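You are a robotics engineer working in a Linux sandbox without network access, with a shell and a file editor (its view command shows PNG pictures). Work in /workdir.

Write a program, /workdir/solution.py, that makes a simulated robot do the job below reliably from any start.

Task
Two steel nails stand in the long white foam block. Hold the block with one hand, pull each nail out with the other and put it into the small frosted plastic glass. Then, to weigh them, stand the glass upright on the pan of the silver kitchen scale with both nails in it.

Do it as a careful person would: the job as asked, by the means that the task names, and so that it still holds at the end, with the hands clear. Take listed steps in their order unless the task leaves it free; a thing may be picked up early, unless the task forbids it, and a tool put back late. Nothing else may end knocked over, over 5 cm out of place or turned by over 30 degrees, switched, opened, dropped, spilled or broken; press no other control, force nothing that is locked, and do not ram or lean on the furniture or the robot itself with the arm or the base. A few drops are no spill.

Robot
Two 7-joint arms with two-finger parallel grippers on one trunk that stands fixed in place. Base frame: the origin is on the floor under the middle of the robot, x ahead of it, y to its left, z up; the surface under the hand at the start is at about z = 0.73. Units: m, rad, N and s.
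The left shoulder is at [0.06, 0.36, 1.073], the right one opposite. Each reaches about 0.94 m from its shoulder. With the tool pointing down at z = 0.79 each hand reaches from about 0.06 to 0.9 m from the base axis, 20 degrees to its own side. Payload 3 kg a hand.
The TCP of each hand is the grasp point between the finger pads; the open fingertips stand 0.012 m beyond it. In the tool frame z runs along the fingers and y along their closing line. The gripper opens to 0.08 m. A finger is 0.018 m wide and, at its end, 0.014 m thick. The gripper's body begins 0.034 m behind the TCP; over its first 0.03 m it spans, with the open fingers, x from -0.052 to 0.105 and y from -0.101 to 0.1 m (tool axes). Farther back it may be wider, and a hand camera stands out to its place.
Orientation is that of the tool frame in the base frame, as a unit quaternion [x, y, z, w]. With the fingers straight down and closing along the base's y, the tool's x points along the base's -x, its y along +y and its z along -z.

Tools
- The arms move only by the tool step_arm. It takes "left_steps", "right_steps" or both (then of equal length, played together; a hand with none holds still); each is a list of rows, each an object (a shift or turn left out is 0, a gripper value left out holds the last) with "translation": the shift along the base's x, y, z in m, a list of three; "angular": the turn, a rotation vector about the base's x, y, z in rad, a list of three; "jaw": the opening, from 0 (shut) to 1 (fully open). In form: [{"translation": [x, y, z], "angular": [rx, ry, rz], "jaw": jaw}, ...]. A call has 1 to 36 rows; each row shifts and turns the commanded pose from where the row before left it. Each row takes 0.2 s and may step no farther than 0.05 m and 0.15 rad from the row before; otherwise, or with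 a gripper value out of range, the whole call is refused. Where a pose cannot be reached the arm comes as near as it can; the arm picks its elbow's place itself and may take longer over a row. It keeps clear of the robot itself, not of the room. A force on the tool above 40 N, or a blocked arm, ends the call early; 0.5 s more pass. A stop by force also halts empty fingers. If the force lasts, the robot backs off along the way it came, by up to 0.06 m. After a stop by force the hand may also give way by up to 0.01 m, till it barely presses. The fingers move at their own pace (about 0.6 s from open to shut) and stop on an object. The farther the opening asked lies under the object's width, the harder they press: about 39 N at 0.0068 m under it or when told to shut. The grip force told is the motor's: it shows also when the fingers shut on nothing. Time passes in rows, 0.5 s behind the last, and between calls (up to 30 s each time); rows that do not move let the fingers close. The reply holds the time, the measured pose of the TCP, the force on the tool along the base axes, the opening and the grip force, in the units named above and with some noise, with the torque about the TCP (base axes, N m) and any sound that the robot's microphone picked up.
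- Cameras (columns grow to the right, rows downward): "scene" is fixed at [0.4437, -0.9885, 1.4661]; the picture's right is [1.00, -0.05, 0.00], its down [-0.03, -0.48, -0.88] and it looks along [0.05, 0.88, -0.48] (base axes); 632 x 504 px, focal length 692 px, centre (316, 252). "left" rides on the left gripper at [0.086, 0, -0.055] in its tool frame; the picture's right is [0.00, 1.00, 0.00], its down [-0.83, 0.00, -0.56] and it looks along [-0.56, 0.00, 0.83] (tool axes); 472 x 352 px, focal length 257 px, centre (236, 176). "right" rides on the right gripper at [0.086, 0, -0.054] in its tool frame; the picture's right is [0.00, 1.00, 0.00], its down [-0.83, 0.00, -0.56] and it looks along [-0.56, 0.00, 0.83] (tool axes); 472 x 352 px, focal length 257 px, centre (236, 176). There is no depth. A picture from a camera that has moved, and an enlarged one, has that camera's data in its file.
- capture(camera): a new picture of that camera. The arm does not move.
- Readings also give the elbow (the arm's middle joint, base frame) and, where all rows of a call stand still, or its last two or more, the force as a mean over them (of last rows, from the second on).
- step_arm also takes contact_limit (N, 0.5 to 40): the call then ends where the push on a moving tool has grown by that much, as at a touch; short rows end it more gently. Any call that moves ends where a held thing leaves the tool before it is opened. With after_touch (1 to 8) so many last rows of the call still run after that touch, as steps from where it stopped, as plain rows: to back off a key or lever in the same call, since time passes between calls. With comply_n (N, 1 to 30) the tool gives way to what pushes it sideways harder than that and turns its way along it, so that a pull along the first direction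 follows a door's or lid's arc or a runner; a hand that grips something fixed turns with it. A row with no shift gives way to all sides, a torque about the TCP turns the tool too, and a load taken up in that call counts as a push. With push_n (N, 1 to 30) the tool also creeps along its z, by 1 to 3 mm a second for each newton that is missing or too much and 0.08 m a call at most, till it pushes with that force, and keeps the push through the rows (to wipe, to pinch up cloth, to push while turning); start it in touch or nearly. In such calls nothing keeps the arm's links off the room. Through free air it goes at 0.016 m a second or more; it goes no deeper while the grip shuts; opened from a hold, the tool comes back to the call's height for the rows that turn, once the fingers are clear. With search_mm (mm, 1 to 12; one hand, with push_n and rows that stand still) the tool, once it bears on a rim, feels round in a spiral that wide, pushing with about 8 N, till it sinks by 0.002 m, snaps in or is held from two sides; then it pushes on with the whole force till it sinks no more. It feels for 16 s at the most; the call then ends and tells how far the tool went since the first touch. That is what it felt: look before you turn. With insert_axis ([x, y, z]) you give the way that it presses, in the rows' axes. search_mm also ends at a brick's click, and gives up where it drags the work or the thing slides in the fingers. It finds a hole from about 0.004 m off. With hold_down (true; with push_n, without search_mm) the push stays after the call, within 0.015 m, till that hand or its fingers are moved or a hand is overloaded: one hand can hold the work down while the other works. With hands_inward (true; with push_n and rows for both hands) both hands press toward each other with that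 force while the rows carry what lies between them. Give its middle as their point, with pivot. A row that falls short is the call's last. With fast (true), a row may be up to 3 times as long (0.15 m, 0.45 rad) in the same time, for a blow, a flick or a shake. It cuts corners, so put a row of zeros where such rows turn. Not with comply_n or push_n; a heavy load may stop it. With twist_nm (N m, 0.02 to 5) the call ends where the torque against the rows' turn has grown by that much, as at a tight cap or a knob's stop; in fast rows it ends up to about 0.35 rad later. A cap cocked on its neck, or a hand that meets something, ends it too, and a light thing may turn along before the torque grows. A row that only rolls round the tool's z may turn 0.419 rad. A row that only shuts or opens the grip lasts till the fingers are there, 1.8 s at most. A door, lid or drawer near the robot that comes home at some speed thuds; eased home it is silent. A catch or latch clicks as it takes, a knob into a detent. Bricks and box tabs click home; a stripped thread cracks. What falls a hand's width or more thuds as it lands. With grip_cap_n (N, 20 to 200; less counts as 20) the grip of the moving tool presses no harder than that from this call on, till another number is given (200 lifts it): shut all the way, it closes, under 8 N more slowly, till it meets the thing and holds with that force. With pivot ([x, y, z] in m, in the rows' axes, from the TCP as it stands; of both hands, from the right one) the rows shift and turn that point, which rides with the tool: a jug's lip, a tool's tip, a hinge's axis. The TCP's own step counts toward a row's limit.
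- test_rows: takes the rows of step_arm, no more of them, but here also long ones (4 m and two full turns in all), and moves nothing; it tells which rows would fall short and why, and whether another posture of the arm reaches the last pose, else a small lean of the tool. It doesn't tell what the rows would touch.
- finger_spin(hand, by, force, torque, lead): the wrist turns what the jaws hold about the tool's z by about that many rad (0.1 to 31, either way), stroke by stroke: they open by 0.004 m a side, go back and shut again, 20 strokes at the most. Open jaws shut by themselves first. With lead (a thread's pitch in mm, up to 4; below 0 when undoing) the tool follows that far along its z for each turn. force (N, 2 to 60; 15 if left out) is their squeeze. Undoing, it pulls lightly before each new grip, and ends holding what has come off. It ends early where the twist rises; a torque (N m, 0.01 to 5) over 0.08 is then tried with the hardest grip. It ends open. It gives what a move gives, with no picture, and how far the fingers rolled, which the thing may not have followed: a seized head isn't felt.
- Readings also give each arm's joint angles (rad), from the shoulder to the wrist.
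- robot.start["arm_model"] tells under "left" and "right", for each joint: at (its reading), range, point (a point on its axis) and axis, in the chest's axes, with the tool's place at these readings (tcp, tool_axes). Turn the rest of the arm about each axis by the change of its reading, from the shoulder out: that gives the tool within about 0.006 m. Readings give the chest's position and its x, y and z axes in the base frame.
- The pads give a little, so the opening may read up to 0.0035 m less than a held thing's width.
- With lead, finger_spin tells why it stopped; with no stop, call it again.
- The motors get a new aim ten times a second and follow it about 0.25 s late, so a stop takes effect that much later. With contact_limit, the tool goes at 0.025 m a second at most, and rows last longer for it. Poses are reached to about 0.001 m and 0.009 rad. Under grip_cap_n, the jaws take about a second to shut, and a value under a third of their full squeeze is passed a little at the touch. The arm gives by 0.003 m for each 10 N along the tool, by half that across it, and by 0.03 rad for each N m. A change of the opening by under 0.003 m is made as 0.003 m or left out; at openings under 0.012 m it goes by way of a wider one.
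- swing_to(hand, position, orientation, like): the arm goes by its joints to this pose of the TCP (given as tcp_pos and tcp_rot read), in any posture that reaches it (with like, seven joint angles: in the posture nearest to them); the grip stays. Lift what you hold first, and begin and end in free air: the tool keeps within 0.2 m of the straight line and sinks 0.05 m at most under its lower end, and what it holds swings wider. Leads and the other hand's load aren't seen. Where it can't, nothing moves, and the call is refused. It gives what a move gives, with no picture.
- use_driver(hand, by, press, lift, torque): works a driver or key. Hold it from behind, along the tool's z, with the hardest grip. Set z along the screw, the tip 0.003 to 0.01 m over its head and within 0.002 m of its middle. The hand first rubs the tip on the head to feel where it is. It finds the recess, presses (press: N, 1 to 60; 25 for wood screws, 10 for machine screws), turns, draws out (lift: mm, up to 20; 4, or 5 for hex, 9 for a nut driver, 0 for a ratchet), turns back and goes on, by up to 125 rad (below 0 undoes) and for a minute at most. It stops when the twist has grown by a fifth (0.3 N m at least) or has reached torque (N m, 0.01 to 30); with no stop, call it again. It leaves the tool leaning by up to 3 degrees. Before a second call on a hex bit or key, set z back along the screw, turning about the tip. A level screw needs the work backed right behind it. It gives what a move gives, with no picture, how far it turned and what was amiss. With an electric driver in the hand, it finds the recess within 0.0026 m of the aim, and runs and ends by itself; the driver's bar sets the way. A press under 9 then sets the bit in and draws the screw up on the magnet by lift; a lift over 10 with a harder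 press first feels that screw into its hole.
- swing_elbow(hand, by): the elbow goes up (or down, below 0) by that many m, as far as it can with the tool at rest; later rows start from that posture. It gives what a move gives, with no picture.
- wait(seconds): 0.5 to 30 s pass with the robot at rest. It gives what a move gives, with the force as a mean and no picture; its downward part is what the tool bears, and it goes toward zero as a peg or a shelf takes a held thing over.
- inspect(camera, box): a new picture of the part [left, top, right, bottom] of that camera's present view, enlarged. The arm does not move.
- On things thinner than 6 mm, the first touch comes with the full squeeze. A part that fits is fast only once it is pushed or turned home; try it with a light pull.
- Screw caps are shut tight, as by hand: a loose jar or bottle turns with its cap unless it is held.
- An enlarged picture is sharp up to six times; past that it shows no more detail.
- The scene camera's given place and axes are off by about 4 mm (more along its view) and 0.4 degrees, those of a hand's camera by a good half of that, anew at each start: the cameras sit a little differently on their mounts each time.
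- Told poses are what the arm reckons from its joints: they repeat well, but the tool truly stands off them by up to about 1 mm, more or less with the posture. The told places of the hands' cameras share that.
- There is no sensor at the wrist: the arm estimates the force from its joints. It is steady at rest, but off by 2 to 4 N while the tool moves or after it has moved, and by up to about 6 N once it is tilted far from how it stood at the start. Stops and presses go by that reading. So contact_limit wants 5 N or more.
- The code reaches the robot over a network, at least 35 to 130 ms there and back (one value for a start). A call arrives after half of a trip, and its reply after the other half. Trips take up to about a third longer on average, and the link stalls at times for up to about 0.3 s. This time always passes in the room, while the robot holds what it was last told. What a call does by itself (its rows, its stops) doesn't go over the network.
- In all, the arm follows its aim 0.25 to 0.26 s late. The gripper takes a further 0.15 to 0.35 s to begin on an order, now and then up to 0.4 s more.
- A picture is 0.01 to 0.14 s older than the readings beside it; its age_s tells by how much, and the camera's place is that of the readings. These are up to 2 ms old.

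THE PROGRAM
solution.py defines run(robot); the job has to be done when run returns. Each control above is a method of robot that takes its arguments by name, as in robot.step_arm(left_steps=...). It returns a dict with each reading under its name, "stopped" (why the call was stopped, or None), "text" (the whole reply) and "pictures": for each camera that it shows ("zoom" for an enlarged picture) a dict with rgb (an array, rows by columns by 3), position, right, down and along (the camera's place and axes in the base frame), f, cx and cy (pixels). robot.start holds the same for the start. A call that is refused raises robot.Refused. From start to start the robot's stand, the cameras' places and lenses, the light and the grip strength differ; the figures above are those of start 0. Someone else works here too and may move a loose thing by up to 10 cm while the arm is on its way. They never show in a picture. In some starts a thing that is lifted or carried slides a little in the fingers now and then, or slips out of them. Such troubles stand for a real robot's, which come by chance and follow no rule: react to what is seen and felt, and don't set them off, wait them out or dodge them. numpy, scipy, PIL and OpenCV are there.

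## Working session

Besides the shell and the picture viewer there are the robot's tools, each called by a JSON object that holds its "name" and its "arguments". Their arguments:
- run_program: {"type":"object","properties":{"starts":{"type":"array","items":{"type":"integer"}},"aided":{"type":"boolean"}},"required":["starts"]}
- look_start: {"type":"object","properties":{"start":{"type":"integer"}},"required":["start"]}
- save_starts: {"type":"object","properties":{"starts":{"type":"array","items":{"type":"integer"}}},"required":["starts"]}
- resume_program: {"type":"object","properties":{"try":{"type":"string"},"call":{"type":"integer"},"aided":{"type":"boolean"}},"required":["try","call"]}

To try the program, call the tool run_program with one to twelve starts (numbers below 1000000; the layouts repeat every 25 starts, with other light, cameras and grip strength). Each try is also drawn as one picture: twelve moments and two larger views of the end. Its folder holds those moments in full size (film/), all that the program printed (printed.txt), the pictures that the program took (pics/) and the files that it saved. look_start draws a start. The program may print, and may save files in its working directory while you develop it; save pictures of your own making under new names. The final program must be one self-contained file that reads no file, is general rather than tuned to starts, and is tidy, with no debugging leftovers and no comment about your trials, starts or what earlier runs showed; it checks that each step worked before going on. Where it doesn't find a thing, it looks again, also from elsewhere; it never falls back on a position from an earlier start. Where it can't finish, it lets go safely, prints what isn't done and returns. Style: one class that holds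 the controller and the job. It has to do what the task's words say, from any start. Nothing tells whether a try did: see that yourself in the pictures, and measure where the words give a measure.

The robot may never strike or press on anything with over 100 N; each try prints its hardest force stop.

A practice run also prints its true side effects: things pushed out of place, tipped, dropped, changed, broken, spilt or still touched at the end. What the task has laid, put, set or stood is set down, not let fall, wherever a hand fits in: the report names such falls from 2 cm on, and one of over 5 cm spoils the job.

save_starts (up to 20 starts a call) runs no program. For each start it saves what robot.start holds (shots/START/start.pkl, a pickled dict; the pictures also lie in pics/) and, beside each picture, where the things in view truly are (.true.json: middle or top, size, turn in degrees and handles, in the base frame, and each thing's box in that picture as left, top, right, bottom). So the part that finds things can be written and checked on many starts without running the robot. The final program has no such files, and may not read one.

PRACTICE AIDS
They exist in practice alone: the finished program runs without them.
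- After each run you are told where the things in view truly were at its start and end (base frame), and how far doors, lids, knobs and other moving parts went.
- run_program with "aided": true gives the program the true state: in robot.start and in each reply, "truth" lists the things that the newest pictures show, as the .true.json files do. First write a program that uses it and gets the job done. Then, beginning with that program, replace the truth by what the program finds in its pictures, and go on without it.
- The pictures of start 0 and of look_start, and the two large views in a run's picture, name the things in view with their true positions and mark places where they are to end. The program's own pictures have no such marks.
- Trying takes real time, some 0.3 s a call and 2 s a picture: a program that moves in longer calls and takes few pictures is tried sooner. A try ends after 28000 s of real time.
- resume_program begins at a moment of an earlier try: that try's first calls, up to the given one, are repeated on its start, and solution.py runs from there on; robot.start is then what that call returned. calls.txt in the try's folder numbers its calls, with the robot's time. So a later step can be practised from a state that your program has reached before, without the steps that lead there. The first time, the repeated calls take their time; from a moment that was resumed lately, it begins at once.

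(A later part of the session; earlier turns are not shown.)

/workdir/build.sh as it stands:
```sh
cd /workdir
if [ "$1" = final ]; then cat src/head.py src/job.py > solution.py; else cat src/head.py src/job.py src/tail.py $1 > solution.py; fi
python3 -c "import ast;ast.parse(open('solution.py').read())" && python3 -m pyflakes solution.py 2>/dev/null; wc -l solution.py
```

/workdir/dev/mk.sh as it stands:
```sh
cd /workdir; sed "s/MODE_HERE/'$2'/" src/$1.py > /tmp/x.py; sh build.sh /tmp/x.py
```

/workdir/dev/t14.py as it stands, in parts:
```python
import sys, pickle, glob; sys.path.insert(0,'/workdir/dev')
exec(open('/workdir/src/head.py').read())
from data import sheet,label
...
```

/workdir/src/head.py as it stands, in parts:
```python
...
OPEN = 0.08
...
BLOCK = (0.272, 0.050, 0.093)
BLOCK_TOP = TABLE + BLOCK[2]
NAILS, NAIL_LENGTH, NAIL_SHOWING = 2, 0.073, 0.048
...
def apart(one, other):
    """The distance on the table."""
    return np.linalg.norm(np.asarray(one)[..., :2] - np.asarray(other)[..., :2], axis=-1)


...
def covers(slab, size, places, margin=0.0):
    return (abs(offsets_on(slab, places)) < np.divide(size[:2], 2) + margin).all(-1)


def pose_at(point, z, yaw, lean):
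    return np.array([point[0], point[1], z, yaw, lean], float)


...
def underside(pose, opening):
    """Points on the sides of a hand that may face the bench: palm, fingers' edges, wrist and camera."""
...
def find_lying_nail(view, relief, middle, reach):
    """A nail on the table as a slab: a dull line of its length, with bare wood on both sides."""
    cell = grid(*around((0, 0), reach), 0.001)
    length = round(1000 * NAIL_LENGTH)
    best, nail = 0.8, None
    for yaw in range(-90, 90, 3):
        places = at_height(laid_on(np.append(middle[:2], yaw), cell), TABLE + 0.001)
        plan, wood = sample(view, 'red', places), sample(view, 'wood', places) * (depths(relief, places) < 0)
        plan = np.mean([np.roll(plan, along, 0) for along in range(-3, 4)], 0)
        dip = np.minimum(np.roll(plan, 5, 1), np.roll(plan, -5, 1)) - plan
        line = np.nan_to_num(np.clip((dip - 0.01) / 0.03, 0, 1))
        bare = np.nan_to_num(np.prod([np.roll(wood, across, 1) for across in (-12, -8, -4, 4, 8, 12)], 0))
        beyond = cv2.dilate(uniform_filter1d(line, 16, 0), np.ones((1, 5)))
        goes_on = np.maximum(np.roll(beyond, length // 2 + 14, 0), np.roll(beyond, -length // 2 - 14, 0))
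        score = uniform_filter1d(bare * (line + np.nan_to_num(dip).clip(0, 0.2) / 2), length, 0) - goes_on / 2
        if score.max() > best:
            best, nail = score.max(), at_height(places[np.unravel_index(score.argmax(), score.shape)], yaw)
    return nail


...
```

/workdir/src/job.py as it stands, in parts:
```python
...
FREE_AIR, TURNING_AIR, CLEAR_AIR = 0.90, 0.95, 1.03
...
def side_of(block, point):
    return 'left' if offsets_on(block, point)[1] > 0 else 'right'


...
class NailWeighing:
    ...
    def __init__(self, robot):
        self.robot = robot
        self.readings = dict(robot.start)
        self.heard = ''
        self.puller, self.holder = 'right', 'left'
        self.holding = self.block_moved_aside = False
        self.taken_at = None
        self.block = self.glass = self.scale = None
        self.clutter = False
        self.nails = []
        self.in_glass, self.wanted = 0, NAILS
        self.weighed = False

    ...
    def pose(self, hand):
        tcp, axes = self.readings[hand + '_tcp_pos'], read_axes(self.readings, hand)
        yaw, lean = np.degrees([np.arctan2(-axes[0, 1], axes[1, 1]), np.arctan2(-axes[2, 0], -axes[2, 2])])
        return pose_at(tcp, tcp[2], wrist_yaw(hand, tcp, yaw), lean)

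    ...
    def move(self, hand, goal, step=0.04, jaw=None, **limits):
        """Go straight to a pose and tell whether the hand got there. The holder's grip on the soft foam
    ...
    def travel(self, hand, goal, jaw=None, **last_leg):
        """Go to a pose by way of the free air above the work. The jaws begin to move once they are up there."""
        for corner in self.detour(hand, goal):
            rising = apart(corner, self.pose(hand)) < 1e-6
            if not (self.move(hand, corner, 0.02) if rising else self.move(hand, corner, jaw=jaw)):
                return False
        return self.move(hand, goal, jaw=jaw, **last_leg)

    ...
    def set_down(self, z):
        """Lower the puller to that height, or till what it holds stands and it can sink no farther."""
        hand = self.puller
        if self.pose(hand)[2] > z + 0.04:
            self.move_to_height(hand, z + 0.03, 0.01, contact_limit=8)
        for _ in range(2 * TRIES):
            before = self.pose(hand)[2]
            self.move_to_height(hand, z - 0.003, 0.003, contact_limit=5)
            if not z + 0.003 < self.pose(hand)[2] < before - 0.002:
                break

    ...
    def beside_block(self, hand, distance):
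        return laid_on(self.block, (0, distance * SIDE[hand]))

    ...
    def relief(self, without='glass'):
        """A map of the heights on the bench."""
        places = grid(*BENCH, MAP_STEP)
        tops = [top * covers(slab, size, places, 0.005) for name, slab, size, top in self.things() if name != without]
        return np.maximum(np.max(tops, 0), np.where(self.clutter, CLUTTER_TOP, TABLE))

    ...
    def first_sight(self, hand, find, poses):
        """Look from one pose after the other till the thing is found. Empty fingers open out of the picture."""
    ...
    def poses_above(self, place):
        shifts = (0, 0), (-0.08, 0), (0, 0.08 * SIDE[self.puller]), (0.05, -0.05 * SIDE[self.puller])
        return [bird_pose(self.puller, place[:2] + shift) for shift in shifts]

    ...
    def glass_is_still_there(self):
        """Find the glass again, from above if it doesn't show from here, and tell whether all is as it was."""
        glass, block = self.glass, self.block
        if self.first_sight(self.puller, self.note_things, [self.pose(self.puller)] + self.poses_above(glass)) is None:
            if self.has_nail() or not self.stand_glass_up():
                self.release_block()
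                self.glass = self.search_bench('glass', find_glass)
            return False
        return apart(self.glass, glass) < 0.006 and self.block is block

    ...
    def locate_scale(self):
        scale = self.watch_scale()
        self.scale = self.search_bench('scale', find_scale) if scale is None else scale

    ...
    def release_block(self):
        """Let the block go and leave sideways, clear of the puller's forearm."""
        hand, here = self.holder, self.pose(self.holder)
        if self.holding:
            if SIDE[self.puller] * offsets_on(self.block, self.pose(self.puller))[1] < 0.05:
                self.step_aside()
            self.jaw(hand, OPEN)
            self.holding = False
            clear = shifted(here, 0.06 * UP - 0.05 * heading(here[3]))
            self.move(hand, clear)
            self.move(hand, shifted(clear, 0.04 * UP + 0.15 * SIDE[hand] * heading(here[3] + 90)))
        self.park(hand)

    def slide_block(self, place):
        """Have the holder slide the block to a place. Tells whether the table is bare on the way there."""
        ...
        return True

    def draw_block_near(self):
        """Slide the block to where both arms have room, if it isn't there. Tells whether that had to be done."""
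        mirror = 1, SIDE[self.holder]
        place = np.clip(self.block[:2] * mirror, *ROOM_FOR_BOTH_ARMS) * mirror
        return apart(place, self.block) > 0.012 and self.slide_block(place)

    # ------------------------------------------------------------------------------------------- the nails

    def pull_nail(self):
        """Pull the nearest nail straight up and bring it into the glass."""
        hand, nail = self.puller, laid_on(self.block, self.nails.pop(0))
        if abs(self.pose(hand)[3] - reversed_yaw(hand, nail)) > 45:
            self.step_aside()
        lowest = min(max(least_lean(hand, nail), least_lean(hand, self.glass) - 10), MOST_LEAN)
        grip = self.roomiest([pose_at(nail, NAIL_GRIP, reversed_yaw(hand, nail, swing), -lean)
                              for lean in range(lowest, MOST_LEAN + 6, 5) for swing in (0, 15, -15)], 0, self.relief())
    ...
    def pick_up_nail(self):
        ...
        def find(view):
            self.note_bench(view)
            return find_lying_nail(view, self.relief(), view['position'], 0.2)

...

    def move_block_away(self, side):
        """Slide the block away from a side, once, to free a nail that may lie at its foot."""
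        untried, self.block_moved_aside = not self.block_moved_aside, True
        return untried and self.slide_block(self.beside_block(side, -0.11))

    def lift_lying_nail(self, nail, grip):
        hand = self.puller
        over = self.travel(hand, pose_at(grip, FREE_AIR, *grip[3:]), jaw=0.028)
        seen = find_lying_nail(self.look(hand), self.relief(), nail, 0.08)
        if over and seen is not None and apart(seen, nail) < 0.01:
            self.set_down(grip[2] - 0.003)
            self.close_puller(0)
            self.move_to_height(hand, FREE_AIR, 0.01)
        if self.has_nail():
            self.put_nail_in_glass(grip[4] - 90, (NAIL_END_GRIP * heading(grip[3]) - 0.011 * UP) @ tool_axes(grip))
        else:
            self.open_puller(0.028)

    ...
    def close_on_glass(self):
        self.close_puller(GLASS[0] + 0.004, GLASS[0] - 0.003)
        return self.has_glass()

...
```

{"name": "run_program", "arguments": {"starts": [0,1,2,3,4,5], "aided": true}}

```text
start 0: the program ran to its end; ended at 128 s after 114 calls; force stops 0; side effects: none; picture: runs/033_start0/film.png
truly, at the start (base frame, m): polystyrene foam block middle [0.75, 0.1, 0.776], turned -180.0 degrees; frosted plastic glass middle [0.75, -0.05, 0.763], turned 90.0 degrees; kitchen scale pan top [0.412, 0.02, 0.748], turned 90.0 degrees; plastic bowl middle [0.62, -0.18, 0.761], turned 90.0 degrees; wooden cube middle [0.52, -0.312, 0.75], turned 98.0 degrees; wooden cube middle [0.705, -0.325, 0.75], turned 60.0 degrees; steel nail middle [0.701, 0.103, 0.835], turned -180.0 degrees; funnel middle [0.35, -0.2, 0.792], turned 110.0 degrees; plastic bowl middle [0.506, 0.374, 0.761], turned 90.0 degrees; wooden cube middle [0.645, -0.395, 0.75], turned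 102.0 degrees; kitchen scale tare button middle [0.516, 0.075, 0.749], slid to -0.0 (shut 0.0, open 0.002); kitchen scale middle [0.43, 0.02, 0.739], turned 90.0 degrees; teaspoon middle [0.39, 0.19, 0.737], turned 170.0 degrees; steel nail middle [0.795, 0.102, 0.835], turned -180.0 degrees; wooden cube middle [0.615, -0.455, 0.75], turned 117.0 degrees; sorting tray middle [0.37, -0.41, 0.745], turned 93.0 degrees
truly, at the end (base frame, m): polystyrene foam block middle [0.751, 0.102, 0.776], turned -180.0 degrees; frosted plastic glass middle [0.41, 0.022, 0.781], turned 90.0 degrees; kitchen scale pan top [0.412, 0.02, 0.748], turned 90.0 degrees; steel nail middle [0.397, 0.017, 0.787], turned 161.0 degrees; steel nail middle [0.424, 0.029, 0.787], turned -169.0 degrees; kitchen scale middle [0.43, 0.02, 0.739], turned 90.0 degrees; plastic bowl middle [0.506, 0.374, 0.761], turned 90.0 degrees; kitchen scale tare button middle [0.516, 0.075, 0.749], slid to -0.0 (shut 0.0, open 0.002); teaspoon middle [0.39, 0.19, 0.737], turned 170.0 degrees; funnel middle [0.35, -0.2, 0.792], turned 110.0 degrees; crumpled tissue middle [0.357, 0.495, 0.747], its own corners [[0.381, 0.55, 0.752], [0.391, 0.556, 0.759], [0.292, 0.525, 0.739], [0.296, 0.526, 0.734]], 28% lying open; deep plastic plate middle [0.338, 0.485, 0.746], turned 90.0 degrees; plastic bowl middle [0.62, -0.18, 0.761], turned 90.0 degrees; wooden cube middle [0.52, -0.312, 0.75], turned 98.0 degrees
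truly, parts that move: kitchen scale tare button slides from 0 (shut) to 2 (open) mm: -0 at the start, -0 to -0 on the way, -0 at the end
Done: the glass stands on the scale with both nails in it.

start 1: the program ran to its end; ended at 129 s after 117 calls; force stops 0; side effects: none; picture: runs/033_start1/film.png
truly, at the start (base frame, m): polystyrene foam block middle [0.75, 0.05, 0.776], turned -180.0 degrees; frosted plastic glass middle [0.75, -0.1, 0.763], turned 90.0 degrees; kitchen scale pan top [0.412, -0.03, 0.748], turned 90.0 degrees; plastic bowl middle [0.62, -0.23, 0.761], turned 90.0 degrees; wooden cube middle [0.52, -0.362, 0.75], turned 98.0 degrees; wooden cube middle [0.705, -0.375, 0.75], turned 60.0 degrees; steel nail middle [0.701, 0.053, 0.835], turned -180.0 degrees; wooden cube middle [0.645, -0.445, 0.75], turned 102.0 degrees; plastic bowl middle [0.506, 0.324, 0.761], turned 90.0 degrees; wooden cube middle [0.615, -0.505, 0.75], turned 117.0 degrees; kitchen scale tare button middle [0.516, 0.025, 0.749], slid to -0.0 (shut 0.0, open 0.002); funnel middle [0.35, -0.25, 0.792], turned 110.0 degrees; steel nail middle [0.795, 0.052, 0.835], turned -180.0 degrees; teaspoon middle [0.39, 0.14, 0.737], turned 170.0 degrees; wooden cube middle [0.51, -0.552, 0.75], turned 68.0 degrees; wooden cube middle [0.715, -0.56, 0.75], turned 131.0 degrees
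truly, at the end (base frame, m): polystyrene foam block middle [0.751, 0.048, 0.776], turned 179.0 degrees; frosted plastic glass middle [0.411, -0.029, 0.781], turned 92.0 degrees; kitchen scale pan top [0.412, -0.03, 0.748], turned 90.0 degrees; steel nail middle [0.398, -0.035, 0.787], turned 171.0 degrees; steel nail middle [0.407, -0.034, 0.785], turned 165.0 degrees; kitchen scale middle [0.43, -0.03, 0.739], turned 90.0 degrees; plastic bowl middle [0.506, 0.324, 0.761], turned 90.0 degrees; kitchen scale tare button middle [0.516, 0.025, 0.749], slid to -0.0 (shut 0.0, open 0.002); teaspoon middle [0.39, 0.14, 0.737], turned 170.0 degrees; funnel middle [0.35, -0.25, 0.792], turned 110.0 degrees; crumpled tissue middle [0.357, 0.445, 0.747], its own corners [[0.381, 0.5, 0.752], [0.391, 0.506, 0.759], [0.292, 0.475, 0.739], [0.296, 0.476, 0.734]], 28% lying open; deep plastic plate middle [0.338, 0.435, 0.746], turned 90.0 degrees; plastic bowl middle [0.62, -0.23, 0.761], turned 90.0 degrees; wooden cube middle [0.52, -0.362, 0.75], turned 98.0 degrees
truly, parts that move: kitchen scale tare button slides from 0 (shut) to 2 (open) mm: -0 at the start, -0 to -0 on the way, -0 at the end
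Done: the glass stands on the scale with both nails in it.

start 2: the program ran to its end; ended at 589 s after 442 calls; force stops 0; side effects: none; picture: runs/033_start2/film.png
truly, at the start (base frame, m): polystyrene foam block middle [0.75, 0.15, 0.776], turned -180.0 degrees; frosted plastic glass middle [0.75, 0.0, 0.763], turned 90.0 degrees; kitchen scale pan top [0.412, 0.07, 0.748], turned 90.0 degrees; plastic bowl middle [0.62, -0.13, 0.761], turned 90.0 degrees; plastic bowl middle [0.506, 0.424, 0.761], turned 90.0 degrees; wooden cube middle [0.705, -0.275, 0.75], turned 60.0 degrees; wooden cube middle [0.52, -0.262, 0.75], turned 98.0 degrees; wooden cube middle [0.645, -0.345, 0.75], turned 102.0 degrees; steel nail middle [0.701, 0.153, 0.835], turned -180.0 degrees; steel nail middle [0.795, 0.152, 0.835], turned -180.0 degrees; wooden cube middle [0.615, -0.405, 0.75], turned 117.0 degrees; crumpled tissue middle [0.357, 0.545, 0.747], its own corners [[0.381, 0.6, 0.752], [0.391, 0.606, 0.759], [0.292, 0.575, 0.739], [0.296, 0.576, 0.734]], 28% lying open; teaspoon middle [0.39, 0.24, 0.737], turned 170.0 degrees; kitchen scale tare button middle [0.516, 0.125, 0.749], slid to -0.0 (shut 0.0, open 0.002); deep plastic plate middle [0.338, 0.535, 0.746], turned 90.0 degrees; funnel middle [0.35, -0.15, 0.792], turned 110.0 degrees
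truly, at the end (base frame, m): polystyrene foam block middle [0.752, 0.261, 0.776], turned 180.0 degrees; frosted plastic glass middle [0.406, 0.067, 0.781], turned 125.0 degrees; kitchen scale pan top [0.417, 0.063, 0.748], turned 93.0 degrees; steel nail middle [0.397, 0.057, 0.785], turned 54.0 degrees; steel nail middle [0.395, 0.061, 0.785], turned -31.0 degrees; kitchen scale middle [0.435, 0.064, 0.739], turned 93.0 degrees; plastic bowl middle [0.506, 0.424, 0.761], turned 90.0 degrees; teaspoon middle [0.39, 0.24, 0.737], turned 170.0 degrees; kitchen scale tare button middle [0.518, 0.123, 0.749], slid to -0.0 (shut 0.0, open 0.002); funnel middle [0.35, -0.15, 0.792], turned 110.0 degrees; crumpled tissue middle [0.357, 0.545, 0.747], its own corners [[0.381, 0.6, 0.752], [0.391, 0.606, 0.759], [0.292, 0.575, 0.739], [0.296, 0.576, 0.734]], 28% lying open; deep plastic plate middle [0.338, 0.535, 0.746], turned 90.0 degrees; plastic bowl middle [0.617, -0.147, 0.761], turned 91.0 degrees; wooden cube middle [0.52, -0.262, 0.75], turned 98.0 degrees
truly, parts that move: kitchen scale tare button slides from 0 (shut) to 2 (open) mm: -0 at the start, -0 to -0 on the way, -0 at the end
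Done: the glass stands on the scale with both nails in it.

start 3: the program ran to its end; ended at 135 s after 119 calls; force stops 0; side effects: none; picture: runs/033_start3/film.png
truly, at the start (base frame, m): polystyrene foam block middle [0.75, 0.1, 0.776], turned -180.0 degrees; frosted plastic glass middle [0.75, -0.05, 0.763], turned 90.0 degrees; kitchen scale pan top [0.412, 0.02, 0.748], turned 90.0 degrees; plastic bowl middle [0.62, -0.18, 0.761], turned 90.0 degrees; wooden cube middle [0.52, -0.312, 0.75], turned 98.0 degrees; wooden cube middle [0.705, -0.325, 0.75], turned 60.0 degrees; wooden cube middle [0.645, -0.395, 0.75], turned 102.0 degrees; wooden cube middle [0.615, -0.455, 0.75], turned 117.0 degrees; plastic bowl middle [0.506, 0.374, 0.761], turned 90.0 degrees; teaspoon middle [0.39, 0.19, 0.737], turned 170.0 degrees; wooden cube middle [0.51, -0.502, 0.75], turned 68.0 degrees; funnel middle [0.35, -0.2, 0.792], turned 110.0 degrees; wooden cube middle [0.715, -0.51, 0.75], turned 131.0 degrees; kitchen scale tare button middle [0.516, 0.075, 0.749], slid to -0.0 (shut 0.0, open 0.002); sorting tray middle [0.37, -0.41, 0.745], turned 93.0 degrees; crumpled tissue middle [0.357, 0.495, 0.747], its own corners [[0.382, 0.55, 0.752], [0.391, 0.556, 0.759], [0.292, 0.525, 0.739], [0.296, 0.526, 0.734]], 28% lying open
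truly, at the end (base frame, m): polystyrene foam block middle [0.751, 0.101, 0.776], turned -180.0 degrees; frosted plastic glass middle [0.41, 0.018, 0.781], turned 89.0 degrees; kitchen scale pan top [0.412, 0.02, 0.748], turned 90.0 degrees; steel nail middle [0.399, 0.012, 0.786], turned -172.0 degrees; steel nail middle [0.397, 0.019, 0.786], turned 166.0 degrees; kitchen scale middle [0.43, 0.02, 0.739], turned 90.0 degrees; plastic bowl middle [0.506, 0.374, 0.761], turned 90.0 degrees; teaspoon middle [0.39, 0.19, 0.737], turned 170.0 degrees; kitchen scale tare button middle [0.516, 0.075, 0.749], slid to -0.0 (shut 0.0, open 0.002); funnel middle [0.35, -0.2, 0.792], turned 110.0 degrees; crumpled tissue middle [0.357, 0.495, 0.747], its own corners [[0.382, 0.55, 0.752], [0.391, 0.556, 0.759], [0.292, 0.525, 0.739], [0.296, 0.526, 0.734]], 28% lying open; deep plastic plate middle [0.338, 0.485, 0.746], turned 90.0 degrees; plastic bowl middle [0.62, -0.18, 0.761], turned 90.0 degrees; wooden cube middle [0.52, -0.312, 0.75], turned 98.0 degrees
truly, parts that move: kitchen scale tare button slides from 0 (shut) to 2 (open) mm: -0 at the start, -0 to -0 on the way, -0 at the end
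Done: the glass stands on the scale with both nails in it.

start 4: the program ran to its end; ended at 635 s after 495 calls; force stops 2, the hardest at 40 N; side effects: none; picture: runs/033_start4/film.png
truly, at the start (base frame, m): polystyrene foam block middle [0.75, 0.05, 0.776], turned -180.0 degrees; frosted plastic glass middle [0.75, -0.1, 0.763], turned 90.0 degrees; kitchen scale pan top [0.412, -0.03, 0.748], turned 90.0 degrees; steel nail middle [0.701, 0.053, 0.835], turned -180.0 degrees; plastic bowl middle [0.506, 0.324, 0.761], turned 90.0 degrees; steel nail middle [0.795, 0.052, 0.835], turned -180.0 degrees; kitchen scale tare button middle [0.516, 0.025, 0.749], slid to -0.0 (shut 0.0, open 0.002); plastic bowl middle [0.62, -0.23, 0.761], turned 90.0 degrees; teaspoon middle [0.39, 0.14, 0.737], turned 170.0 degrees; wooden cube middle [0.52, -0.362, 0.75], turned 98.0 degrees; funnel middle [0.35, -0.25, 0.792], turned 110.0 degrees; kitchen scale middle [0.43, -0.03, 0.739], turned 90.0 degrees; wooden cube middle [0.705, -0.375, 0.75], turned 60.0 degrees; wooden cube middle [0.645, -0.445, 0.75], turned 102.0 degrees; crumpled tissue middle [0.357, 0.445, 0.747], its own corners [[0.382, 0.5, 0.752], [0.391, 0.506, 0.759], [0.292, 0.475, 0.739], [0.296, 0.476, 0.734]], 28% lying open; plastic spoon middle [0.933, 0.346, 0.785], turned 31.0 degrees
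truly, at the end (base frame, m): polystyrene foam block middle [0.757, 0.175, 0.776], turned 179.0 degrees; frosted plastic glass middle [0.414, -0.031, 0.781], turned 1.0 degrees; kitchen scale pan top [0.412, -0.03, 0.748], turned 90.0 degrees; steel nail middle [0.415, -0.02, 0.785], turned 41.0 degrees; steel nail middle [0.411, -0.043, 0.785], turned -21.0 degrees; funnel middle [0.35, -0.25, 0.792], turned 110.0 degrees; kitchen scale middle [0.43, -0.03, 0.739], turned 90.0 degrees; kitchen scale tare button middle [0.516, 0.025, 0.749], slid to -0.0 (shut 0.0, open 0.002); wooden cube middle [0.52, -0.362, 0.75], turned 98.0 degrees; teaspoon middle [0.39, 0.14, 0.737], turned 170.0 degrees; sorting tray middle [0.37, -0.46, 0.745], turned 93.0 degrees; plastic bowl middle [0.62, -0.23, 0.761], turned 90.0 degrees; wooden cube middle [0.645, -0.445, 0.75], turned 102.0 degrees; wooden cube middle [0.705, -0.375, 0.75], turned 60.0 degrees; plastic bowl middle [0.506, 0.324, 0.761], turned 90.0 degrees
truly, parts that move: kitchen scale tare button slides from 0 (shut) to 2 (open) mm: -0 at the start, -0 to -0 on the way, -0 at the end; measuring tape hook slides from 0 (shut) to 45 (open) mm: -0 at the start, -0 to -0 on the way, -0 at the end
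Done: the glass stands on the scale with both nails in it.

start 5: the program ran to its end; ended at 168 s after 135 calls; force stops 0; side effects: none; picture: runs/033_start5/film.png
truly, at the start (base frame, m): polystyrene foam block middle [0.75, 0.15, 0.776], turned -180.0 degrees; frosted plastic glass middle [0.75, 0.0, 0.763], turned 90.0 degrees; kitchen scale pan top [0.412, 0.07, 0.748], turned 90.0 degrees; plastic bowl middle [0.62, -0.13, 0.761], turned 90.0 degrees; plastic bowl middle [0.506, 0.424, 0.761], turned 90.0 degrees; steel nail middle [0.701, 0.153, 0.835], turned -180.0 degrees; wooden cube middle [0.705, -0.275, 0.75], turned 60.0 degrees; wooden cube middle [0.52, -0.262, 0.75], turned 98.0 degrees; wooden cube middle [0.645, -0.345, 0.75], turned 102.0 degrees; steel nail middle [0.795, 0.152, 0.835], turned -180.0 degrees; kitchen scale tare button middle [0.516, 0.125, 0.749], slid to -0.0 (shut 0.0, open 0.002); wooden cube middle [0.615, -0.405, 0.75], turned 117.0 degrees; teaspoon middle [0.39, 0.24, 0.737], turned 170.0 degrees; funnel middle [0.35, -0.15, 0.792], turned 110.0 degrees; crumpled tissue middle [0.357, 0.545, 0.747], its own corners [[0.381, 0.6, 0.752], [0.391, 0.606, 0.759], [0.292, 0.575, 0.739], [0.296, 0.576, 0.734]], 28% lying open; kitchen scale middle [0.43, 0.07, 0.739], turned 90.0 degrees
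truly, at the end (base frame, m): polystyrene foam block middle [0.715, 0.085, 0.776], turned 172.0 degrees; frosted plastic glass middle [0.412, 0.071, 0.781], turned 108.0 degrees; kitchen scale pan top [0.412, 0.07, 0.748], turned 90.0 degrees; steel nail middle [0.403, 0.058, 0.787], turned -145.0 degrees; steel nail middle [0.41, 0.083, 0.786], turned 168.0 degrees; kitchen scale middle [0.43, 0.07, 0.739], turned 90.0 degrees; plastic bowl middle [0.506, 0.424, 0.761], turned 90.0 degrees; kitchen scale tare button middle [0.516, 0.125, 0.749], slid to -0.0 (shut 0.0, open 0.002); teaspoon middle [0.39, 0.24, 0.737], turned 170.0 degrees; funnel middle [0.35, -0.15, 0.792], turned 110.0 degrees; crumpled tissue middle [0.357, 0.545, 0.747], its own corners [[0.381, 0.6, 0.752], [0.391, 0.606, 0.759], [0.292, 0.575, 0.739], [0.296, 0.576, 0.734]], 28% lying open; deep plastic plate middle [0.338, 0.535, 0.746], turned 90.0 degrees; plastic bowl middle [0.62, -0.13, 0.761], turned 90.0 degrees; wooden cube middle [0.52, -0.262, 0.75], turned 98.0 degrees
truly, parts that move: kitchen scale tare button slides from 0 (shut) to 2 (open) mm: -0 at the start, -0 to -0 on the way, -0 at the end
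Done: the glass stands on the scale with both nails in it.
```

```bash
cd /workdir && for s in 2 4; do echo "== $s"; grep -n "INJECT\|find_lying\|passed its limit\|thud\|count_nails \|roomiest None\|>swing\|TRUE MOVE\|slide_block>move" runs/033_start$s/log.txt | cut -c1-190 | uniq | head -70; done
```

```text
== 2
46:         count_nails 1
72:         count_nails 2
102:INJECT glass 0.813 8
134:         find_lying_glass [0.58, -0.0096, 67.5699]
176:         find_lying_glass None
179:         find_lying_glass [0.5782, -0.0098, 68.1171]
220:         find_lying_glass [0.5766, -0.0131, 69.7954]
262:         find_lying_glass [0.5786, -0.0075, 67.2712]
304:         find_lying_glass None
307:         find_lying_glass [0.579, -0.0107, 69.158]
349:         find_lying_glass [0.5789, -0.0078, 67.8074]
391:         find_lying_glass None
394:         find_lying_glass [0.5775, -0.0112, 68.7495]
436:         find_lying_glass [0.5785, -0.0074, 67.7747]
476:         find_lying_nail [0.5458, 0.0723, 75.0]
477:         roomiest None
479:         roomiest None
493:420.3 l hold_block>unwind>swing [0.5   0.339 1.03 ] -0/-0 w 0.0801/0.0795 g 0.1/0.1 F [-0.4, 0.0, 1.0]  
504:   TRUE MOVE polystyrene foam block [0.752, 0.151, 0.777] [0.752, 0.26, 0.778] 180.0
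505:437.6 l move_block_away>slide_block>move [0.625 0.259 0.802] -0/38 w 0.0393/0.0795 g 6.3/0.0 F [0.2, 1.5, -0.9]  
529:         find_lying_nail [0.7415, -0.2437, -6.0]
530:         roomiest None
532:         roomiest None
570:         find_lying_glass [0.5788, -0.0077, 67.0938]
613:         find_lying_glass [0.5792, -0.0071, 66.7034]
665:         count_nails 2
== 4
46:         count_nails 1
72:         count_nails 2
102:INJECT glass 0.813 4
134:         find_lying_glass [0.6296, -0.0467, -42.3499]
176:         find_lying_glass [0.631, -0.0477, -40.2574]
217:         find_lying_glass [0.6327, -0.0463, -34.8391]
224:193.5 r glass_is_still_there>stand_glass_up>move [ 0.616 -0.034  0.791] -35/10 w 0.0798/0.08 g 0.1/0.1 F [2.4, 1.1, 0.9] stopped in row 10 (right hand): the force on the tool passed its 
258:         find_lying_glass [0.6324, -0.0461, -34.4644]
299:         find_lying_glass [0.6326, -0.0466, -35.2261]
340:         find_lying_glass [0.6321, -0.0462, -35.8109]
347:300.2 r glass_is_still_there>stand_glass_up>move [ 0.616 -0.034  0.792] -36/10 w 0.0798/0.08 g 0.0/0.0 F [-0.6, -0.2, 3.2] stopped in row 10 (right hand): the force on the tool passed it
381:         find_lying_glass [0.6326, -0.0463, -34.5761]
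422:         find_lying_glass [0.6328, -0.0463, -34.4514]
463:         find_lying_nail None
469:         find_lying_nail None
475:         find_lying_nail [0.352, 0.1367, 18.0]
484:         find_lying_nail [0.3669, 0.0578, -3.0]
513:         find_lying_nail [0.5471, -0.0677, 84.0]
514:         roomiest None
516:         roomiest None
549:   TRUE MOVE polystyrene foam block [0.756, 0.063, 0.777] [0.757, 0.174, 0.777] 179.0
550:479.9 l move_block_away>slide_block>move [0.633 0.176 0.802] -1/38 w 0.0384/0.08 g 6.0/0.0 F [2.4, 0.1, 2.7]  
576:         find_lying_nail None
582:         find_lying_nail None
588:         find_lying_nail [0.3536, 0.1357, 18.0]
592:         roomiest None
599:         find_lying_nail [0.3546, 0.0567, 0.0]
627:         find_lying_nail None
633:         find_lying_nail None
639:         find_lying_nail [0.3488, 0.1365, 15.0]
640:         roomiest None
642:         roomiest None
680:         find_lying_glass [0.6321, -0.0499, -41.0468]
739:         count_nails 2
```

```bash
cd /workdir && sed -n 128,182p runs/033_start2/log.txt | grep -v "pic \|find_glass\|find_block" | cut -c1-230;  echo; sed -n 605,668p runs/033_start2/log.txt | grep -v "pic \|find_block" | cut -c1-200; echo; sed -n 132,150p runs/033_start4/log.txt | grep -v "pic \|find_glass\|find_block" | cut -c1-230
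```

```text
110.6 r first_sight>travel>move [0.446 0.039 1.066] 200/-34 w 0.0801/0.0795 g 0.1/0.1 F [-0.6, 0.0, -1.6]  
         find_lying_glass [0.58, -0.0096, 67.5699]
114.2 l park>travel>move [0.5   0.339 1.031] -0/0 w 0.0801/0.0795 g 0.1/0.1 F [-0.7, 1.0, -0.3]  
         roomiest [0.572, -0.028, 0.758, 67.57, 10.0]
118.8 r stand_glass_up>travel>move [ 0.572 -0.03   0.951] 67/10 w 0.0801/0.0795 g 0.0/0.1 F [-0.6, 1.0, -1.0]  
119.9 r stand_glass_up>travel>move [ 0.571 -0.028  0.899] 68/10 w 0.0801/0.0795 g 0.0/0.1 F [1.0, 0.8, 0.2]  
126.4 r glass_is_still_there>stand_glass_up>move [ 0.573 -0.028  0.761] 68/10 w 0.0801/0.0795 g 0.1/0.0 F [-0.7, -1.0, 0.7] stopped in row 12 (right hand): the force on the tool changed by as much as 
   FALSE move right [ 0.572 -0.028  0.758 67.57  10.   ] 0.012
128.0 r put_glass_down>open_puller>jaw [ 0.573 -0.028  0.761] 68/10 w 0.0801/0.0795 g 0.1/0.0 F [-0.4, -1.2, 0.7]  
130.1 r open_puller>move_to_height>move [ 0.572 -0.028  0.9  ] 68/10 w 0.0801/0.0795 g 0.1/0.1 F [0.4, 1.7, -1.2]  
   FALSE glass_is_still_there
131.4 r count_nails_in_glass>travel>move [ 0.573 -0.027  0.95 ] 68/10 w 0.0801/0.0795 g 0.1/0.0 F [-0.6, 1.1, -0.7]  
136.3 r count_nails_in_glass>travel>move [ 0.539 -0.05   0.95 ] 213/-34 w 0.0801/0.0795 g 0.1/0.1 F [-0.6, 0.3, -0.9]  
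137.4 r count_nails_in_glass>travel>move [ 0.539 -0.05   0.902] 213/-34 w 0.0801/0.0795 g 0.1/0.1 F [-0.4, 0.1, -1.4]  
139.7 r first_sight>travel>move [ 0.532 -0.034  1.067] 188/-34 w 0.0801/0.0795 g 0.1/0.1 F [-0.2, 0.2, -0.9]  
142.1 r first_sight>travel>move [ 0.454 -0.036  1.066] 192/-34 w 0.0801/0.0795 g 0.1/0.0 F [-0.3, 0.8, -1.7]  
144.1 r first_sight>travel>move [ 0.532 -0.109  1.066] 181/-34 w 0.0801/0.0795 g 0.1/0.0 F [-0.3, 0.9, -1.1]  
146.8 r first_sight>travel>move [0.582 0.015 1.067] 189/-34 w 0.0801/0.0795 g 0.1/0.1 F [-0.1, 1.2, -1.2]  
148.6 r first_sight>travel>move [ 0.533 -0.033  1.067] 188/-34 w 0.0801/0.0795 g 0.1/0.0 F [-0.2, 1.4, -1.1]  
         find_lying_glass None
150.8 r first_sight>travel>move [ 0.454 -0.035  1.065] 193/-34 w 0.0801/0.0795 g 0.2/0.1 F [-0.2, 0.7, -1.4]  
         find_lying_glass [0.5782, -0.0098, 68.1171]

         find_glass None
520.0 r first_sight>travel>move [0.582 0.016 1.067] 189/-34 w 0.0798/0.0795 g 0.2/0.0 F [-0.2, 0.0, -0.6]  
         find_glass None
         find_glass None
522.0 r first_sight>travel>move [ 0.53  -0.032  1.065] 188/-34 w 0.0798/0.0795 g 0.2/0.0 F [-1.0, 1.7, -1.7]  
         find_lying_glass [0.5792, -0.0071, 66.7034]
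         find_glass None
         find_glass None
         roomiest [0.571, -0.026, 0.758, 66.703, 10.0]
526.8 r stand_glass_up>travel>move [ 0.572 -0.025  0.95 ] 66/10 w 0.0798/0.0795 g 0.1/0.1 F [-0.7, 1.2, -0.6]  
527.9 r stand_glass_up>travel>move [ 0.572 -0.026  0.9  ] 67/10 w 0.0798/0.0795 g 0.1/0.0 F [-1.0, 1.3, -1.0]  
534.3 r glass_is_still_there>stand_glass_up>move [ 0.57  -0.025  0.761] 67/10 w 0.0798/0.0798 g 0.0/0.8 F [-1.7, 0.8, 4.5]  
536.2 r close_on_glass>close_puller>jaw [ 0.57  -0.025  0.762] 67/10 w 0.0798/0.06 g 0.1/0.8 F [-1.5, 1.5, 4.3]  
538.0 r close_on_glass>close_puller>jaw [ 0.569 -0.024  0.761] 67/10 w 0.0798/0.0549 g 0.2/4.4 F [-2.2, 3.0, 4.5]  
         roomiest [0.609, -0.007, 0.783, 112.723, -75.0]
540.5 r stand_glass_up>travel>move [ 0.57  -0.026  0.898] 66/10 w 0.0798/0.0546 g 0.0/4.4 F [1.0, 0.1, -2.0]  
544.5 r stand_glass_up>travel>move [ 0.61  -0.009  0.9  ] 113/-75 w 0.0798/0.0546 g 0.1/4.4 F [-0.6, 0.6, -0.1]  
548.7 r set_down>move_to_height>move [ 0.61  -0.009  0.813] 113/-75 w 0.0798/0.0546 g 0.0/4.3 F [-1.0, -0.1, -0.3]  
551.5 r set_down>move_to_height>move [ 0.609 -0.008  0.78 ] 113/-75 w 0.0798/0.0546 g 0.0/4.5 F [-0.9, -0.2, -0.5]  
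553.4 r put_glass_down>open_puller>jaw [ 0.609 -0.009  0.78 ] 113/-75 w 0.0798/0.0798 g 0.1/0.1 F [-0.7, -0.4, -0.2]  
555.4 r open_puller>move_to_height>move [ 0.609 -0.008  0.9  ] 113/-75 w 0.0798/0.0798 g 0.1/0.1 F [-0.3, 0.4, -0.1]  
   FALSE glass_is_still_there
         roomiest [0.61, -0.009, 0.783, 187.557, 0.0]
556.9 r come_down_on_glass>travel>move [ 0.609 -0.008  0.95 ] 113/-75 w 0.0798/0.0798 g 0.0/0.2 F [-0.2, -0.9, -0.6]  
560.5 r come_down_on_glass>travel>move [ 0.611 -0.008  0.95 ] 188/-0 w 0.0798/0.0798 g 0.0/0.1 F [0.2, 0.0, 0.0]  
561.7 r come_down_on_glass>travel>move [ 0.61  -0.01   0.899] 187/0 w 0.0798/0.0798 g 0.1/0.0 F [-0.3, 0.5, -0.1]  
         find_glass [0.6146, -0.0111, 0.73]
563.6 r come_down_on_glass>travel>move [ 0.614 -0.011  0.83 ] 188/-0 w 0.0798/0.0798 g 0.0/0.1 F [-0.5, 0.2, -0.4]  
         find_glass [0.6146, -0.0116, 0.73]
566.5 r come_down_on_glass>travel>move [ 0.614 -0.011  0.783] 187/-0 w 0.0798/0.0798 g 0.1/0.0 F [-1.0, -0.4, 0.9]  
568.2 r close_on_glass>close_puller>jaw [ 0.614 -0.011  0.783] 187/-0 w 0.0798/0.0597 g 0.0/0.1 F [-0.9, -0.4, 0.8]  
570.1 r close_on_glass>close_puller>jaw [ 0.614 -0.011  0.783] 187/-0 w 0.0798/0.0555 g 0.1/7.7 F [-0.9, -0.4, 0.9]  
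573.2 l first_sight>travel>move [0.402 0.332 1.043] -85/15 w 0.0798/0.0555 g 0.0/7.2 F [0.0, 1.0, -0.3]  
         find_scale [0.4311, 0.0603, 2.7829]
         scale_has_moved False
574.8 r carry_glass>move_to_height>move [ 0.614 -0.011  0.812] 187/-0 w 0.0798/0.0555 g 0.0/7.1 F [0.0, -0.3, -0.1]  
577.9 r weigh>carry_glass>move [0.408 0.066 0.814] 187/0 w 0.0798/0.0555 g 0.0/7.0 F [0.9, 0.6, -0.4]  
         find_scale [0.4314, 0.0594, 3.0248]
         scale_has_moved False
580.2 r set_down>move_to_height>move [0.408 0.067 0.801] 187/0 w 0.0798/0.0555 g 0.1/7.8 F [0.3, 0.4, -0.1] stopped in row 6 (right hand): the force on the tool changed by as much as  
   FALSE move right [  0.408   0.066   0.798 187.453   0.236] 0.003
582.4 r put_glass_down>open_puller>jaw [0.408 0.067 0.801] 187/0 w 0.0798/0.0801 g 0.0/0.0 F [0.3, 0.4, 0.0]  
584.1 r open_puller>move_to_height>move [0.408 0.066 0.9  ] 187/0 w 0.0798/0.0801 g 0.1/0.2 F [0.8, 1.3, -0.4]  
586.4 r count_nails_in_glass>travel>move [0.383 0.036 0.921] 231/-34 w 0.0798/0.0801 g 0.0/0.0 F [-0.5, 1.0, -2.2]  
         find_glass [0.4061, 0.0683, 0.748]
         find_glass [0.4076, 0.0668, 0.748]
         count_nails 2
         find_scale [0.4314, 0.0598, 2.7978]
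589.1 r let_go>move_to_height>move [0.382 0.036 1.03 ] 231/-34 w 0.0798/0.0801 g 0.0/0.1 F [-0.2, 2.1, -1.1]  

105.5 r first_sight>travel>move [ 0.521 -0.067  1.067] 186/-34 w 0.0798/0.08 g 0.1/0.0 F [2.0, 0.9, 2.1]  
         find_lying_glass [0.6296, -0.0467, -42.3499]
108.8 l park>travel>move [0.501 0.34  1.03 ] 0/-0 w 0.0798/0.08 g 0.1/0.0 F [-2.5, -0.2, 0.4]  
         roomiest [0.615, -0.033, 0.758, -42.35, 10.0]
116.0 r stand_glass_up>travel>move [ 0.614 -0.032  0.948] -43/10 w 0.0798/0.08 g 0.0/0.1 F [1.9, -0.9, -0.4]  
117.0 r stand_glass_up>travel>move [ 0.614 -0.033  0.9  ] -42/10 w 0.0798/0.08 g 0.1/0.0 F [0.7, 0.1, -0.8]  
122.5 r glass_is_still_there>stand_glass_up>move [ 0.616 -0.033  0.79 ] -43/10 w 0.0798/0.08 g 0.0/0.0 F [0.4, -0.6, 0.0] stopped in row 11 (right hand): the force on the tool changed by as much as 
   FALSE move right [  0.615  -0.033   0.758 -42.35   10.   ] 0.012
123.8 r put_glass_down>open_puller>jaw [ 0.616 -0.034  0.791] -43/10 w 0.0798/0.08 g 0.1/0.0 F [0.3, 0.2, 1.1]  
125.6 r open_puller>move_to_height>move [ 0.615 -0.034  0.899] -43/10 w 0.0798/0.08 g 0.1/0.0 F [1.5, -0.2, 0.2]  
   FALSE glass_is_still_there
126.8 r count_nails_in_glass>travel>move [ 0.615 -0.033  0.951] -43/10 w 0.0798/0.08 g 0.1/0.1 F [1.2, 1.1, -0.8]  
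134.4 r count_nails_in_glass>travel>move [ 0.58  -0.054  0.95 ] 211/-34 w 0.0798/0.08 g 0.1/0.0 F [1.9, 0.6, 1.8]  
135.3 r count_nails_in_glass>travel>move [ 0.58  -0.054  0.903] 211/-34 w 0.0798/0.08 g 0.0/0.1 F [1.5, 0.1, 2.0]  
```

View /workdir/runs/033_start4/film.png

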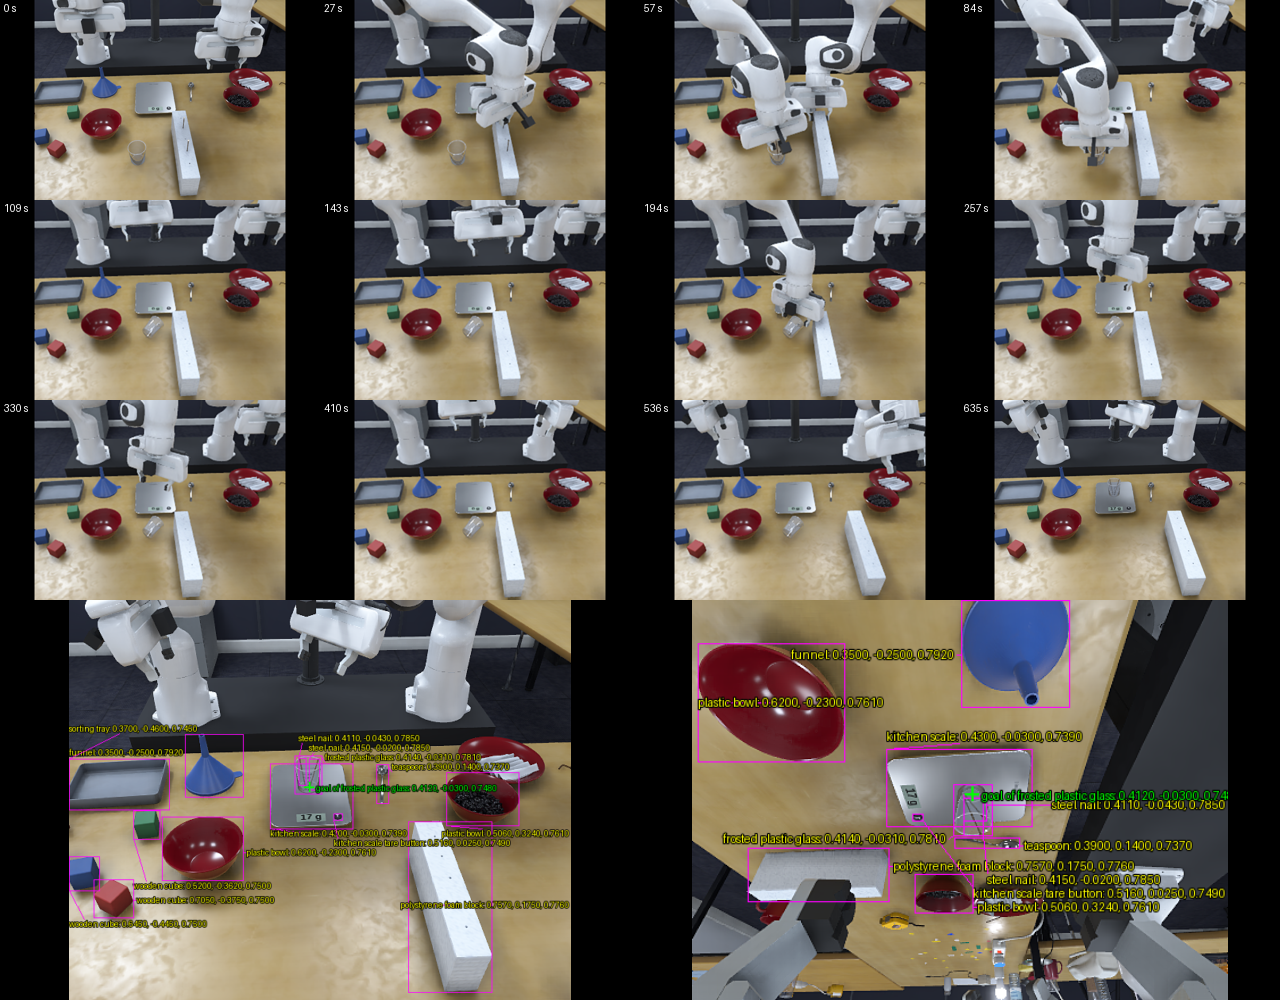

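```bash
cd /workdir && python3 - <<'EOF'
def rep(a,b,n=1):
    global s
    assert s.count(a)==n,(a,s.count(a))
    s=s.replace(a,b)
p='src/head.py'; s=open(p).read()
rep('''    length = round(1000 * NAIL_LENGTH)
''','''    inner = (abs(cell) < reach - 0.014).all(-1)
    length = round(1000 * NAIL_LENGTH)
''')
rep("bare = np.nan_to_num(np.prod([np.roll(wood, across, 1) for across in (-12, -8, -4, 4, 8, 12)], 0))",
    "bare = inner * np.nan_to_num(np.prod([np.roll(wood, across, 1) for across in (-12, -8, -4, 4, 8, 12)], 0))")
open(p,'w').write(s)
p='src/job.py'; s=open(p).read()
rep("find_lying_nail(view, self.relief(), view['position'], 0.2)","find_lying_nail(view, self.relief(), view['position'], 0.21)")
rep('''        self.holding = self.block_moved_aside = False
        self.taken_at = None
''','''        self.holding = False
        self.taken_at = self.block_home = None
''')
old=s[s.index("    def move_block_away(self"):s.index("    def lift_lying_nail(self")]
rep(old,'')
rep('''    # ------------------------------------------------------------------------------------------- the nails
''','''    def move_block_away(self, side):
        """Slide the block away from a side, once, to free what has fallen at its foot. Tells whether it went."""
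        if self.block_home is not None:
            return False
        self.block_home = self.block[:2]
        return self.slide_block(self.beside_block(side, -0.11))

    def put_block_back(self):
        if self.block_home is not None and apart(self.block, self.block_home) > 0.03:
            self.slide_block(self.block_home)

    # ------------------------------------------------------------------------------------------- the nails
''')
rep('''        hand = self.puller
        if (self.travel(hand, pose_at(grip, FREE_AIR, *grip[3:]), jaw=OPEN)
                and self.move(hand, grip, 0.012, contact_limit=8) and self.close_on_glass()):
''','''        hand, points = self.puller, underside(grip, OPEN)
        if covers(self.block, BLOCK, points[points[:, 2] < BLOCK_TOP]).any():
            if self.move_block_away(side_of(self.block, grip)):
                return True
        if self.travel(hand, pose_at(grip, FREE_AIR, *grip[3:]), jaw=OPEN):
            self.move(hand, grip, 0.012, contact_limit=8)
        if self.pose(hand)[2] < grip[2] + 0.008 and self.close_on_glass():
''')
rep('''        self.release_block()
        self.locate_scale()
        self.first_sight(self.puller, self.note_bench, self.poses_above(0.85''','''        self.put_block_back()
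        self.release_block()
        self.locate_scale()
        self.first_sight(self.puller, self.note_bench, self.poses_above(0.85''')
open(p,'w').write(s)
EOF
sh dev/mk.sh x3 glass; awk 'length>120' src/head.py src/job.py; grep -n "def slide_block" -A 18 src/job.py
```

```text
1272 solution.py
454:    def slide_block(self, place):
455-        """Have the holder slide the block to a place. Tells whether the table is bare on the way there."""
456-        self.release_block()
457-        self.first_sight(self.puller, self.note_bench, self.poses_above((self.block[:2] + place) / 2))
458-        foot = at_height(laid_on(self.block, grid(*around((0, 0), 0.5), 0.02) * BLOCK[:2]), TABLE)
459-        way = np.linspace(0, 1, 20)[:, None, None, None] * at_height(place - self.block[:2], 0)
460-        if depths(self.relief('block'), foot + way).max() > 0:
461-            return False
462-        self.watch_block()
463-        self.hold_block()
464-        if self.holding:
465-            self.jaw(self.holder, 0.75 * BLOCK[1])
466-            shift = at_height(place - self.block[:2], 0.002)
467-            self.move(self.holder, shifted(self.pose(self.holder), shift), 0.008, contact_limit=10)
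468-            self.release_block()
469-            self.block = np.append(place, self.block[2])
470-        return True
471-
472-    def draw_block_near(self):
```

```bash
cd /workdir && python3 - <<'EOF'
def rep(a,b,n=1):
    global s
    assert s.count(a)==n,(a,s.count(a))
    s=s.replace(a,b)
p='src/job.py'; s=open(p).read()
rep("        self.block_home = self.block[:2]\n","        self.block_home = self.block\n")
rep('''    def put_block_back(self):
        if self.block_home is not None and apart(self.block, self.block_home) > 0.03:
            self.slide_block(self.block_home)
''','''    def put_block_back(self):
        """Slide the block back to where it stood, unless it would hem the glass in there."""
        home = self.block_home
        if home is not None and apart(self.block, home) > 0.03 and not covers(home, BLOCK, self.glass, 0.06):
            self.slide_block(home[:2])
''')
open(p,'w').write(s)
EOF
sh dev/mk.sh x3 glass; awk 'length>120' src/head.py src/job.py
```

```text
1274 solution.py
```

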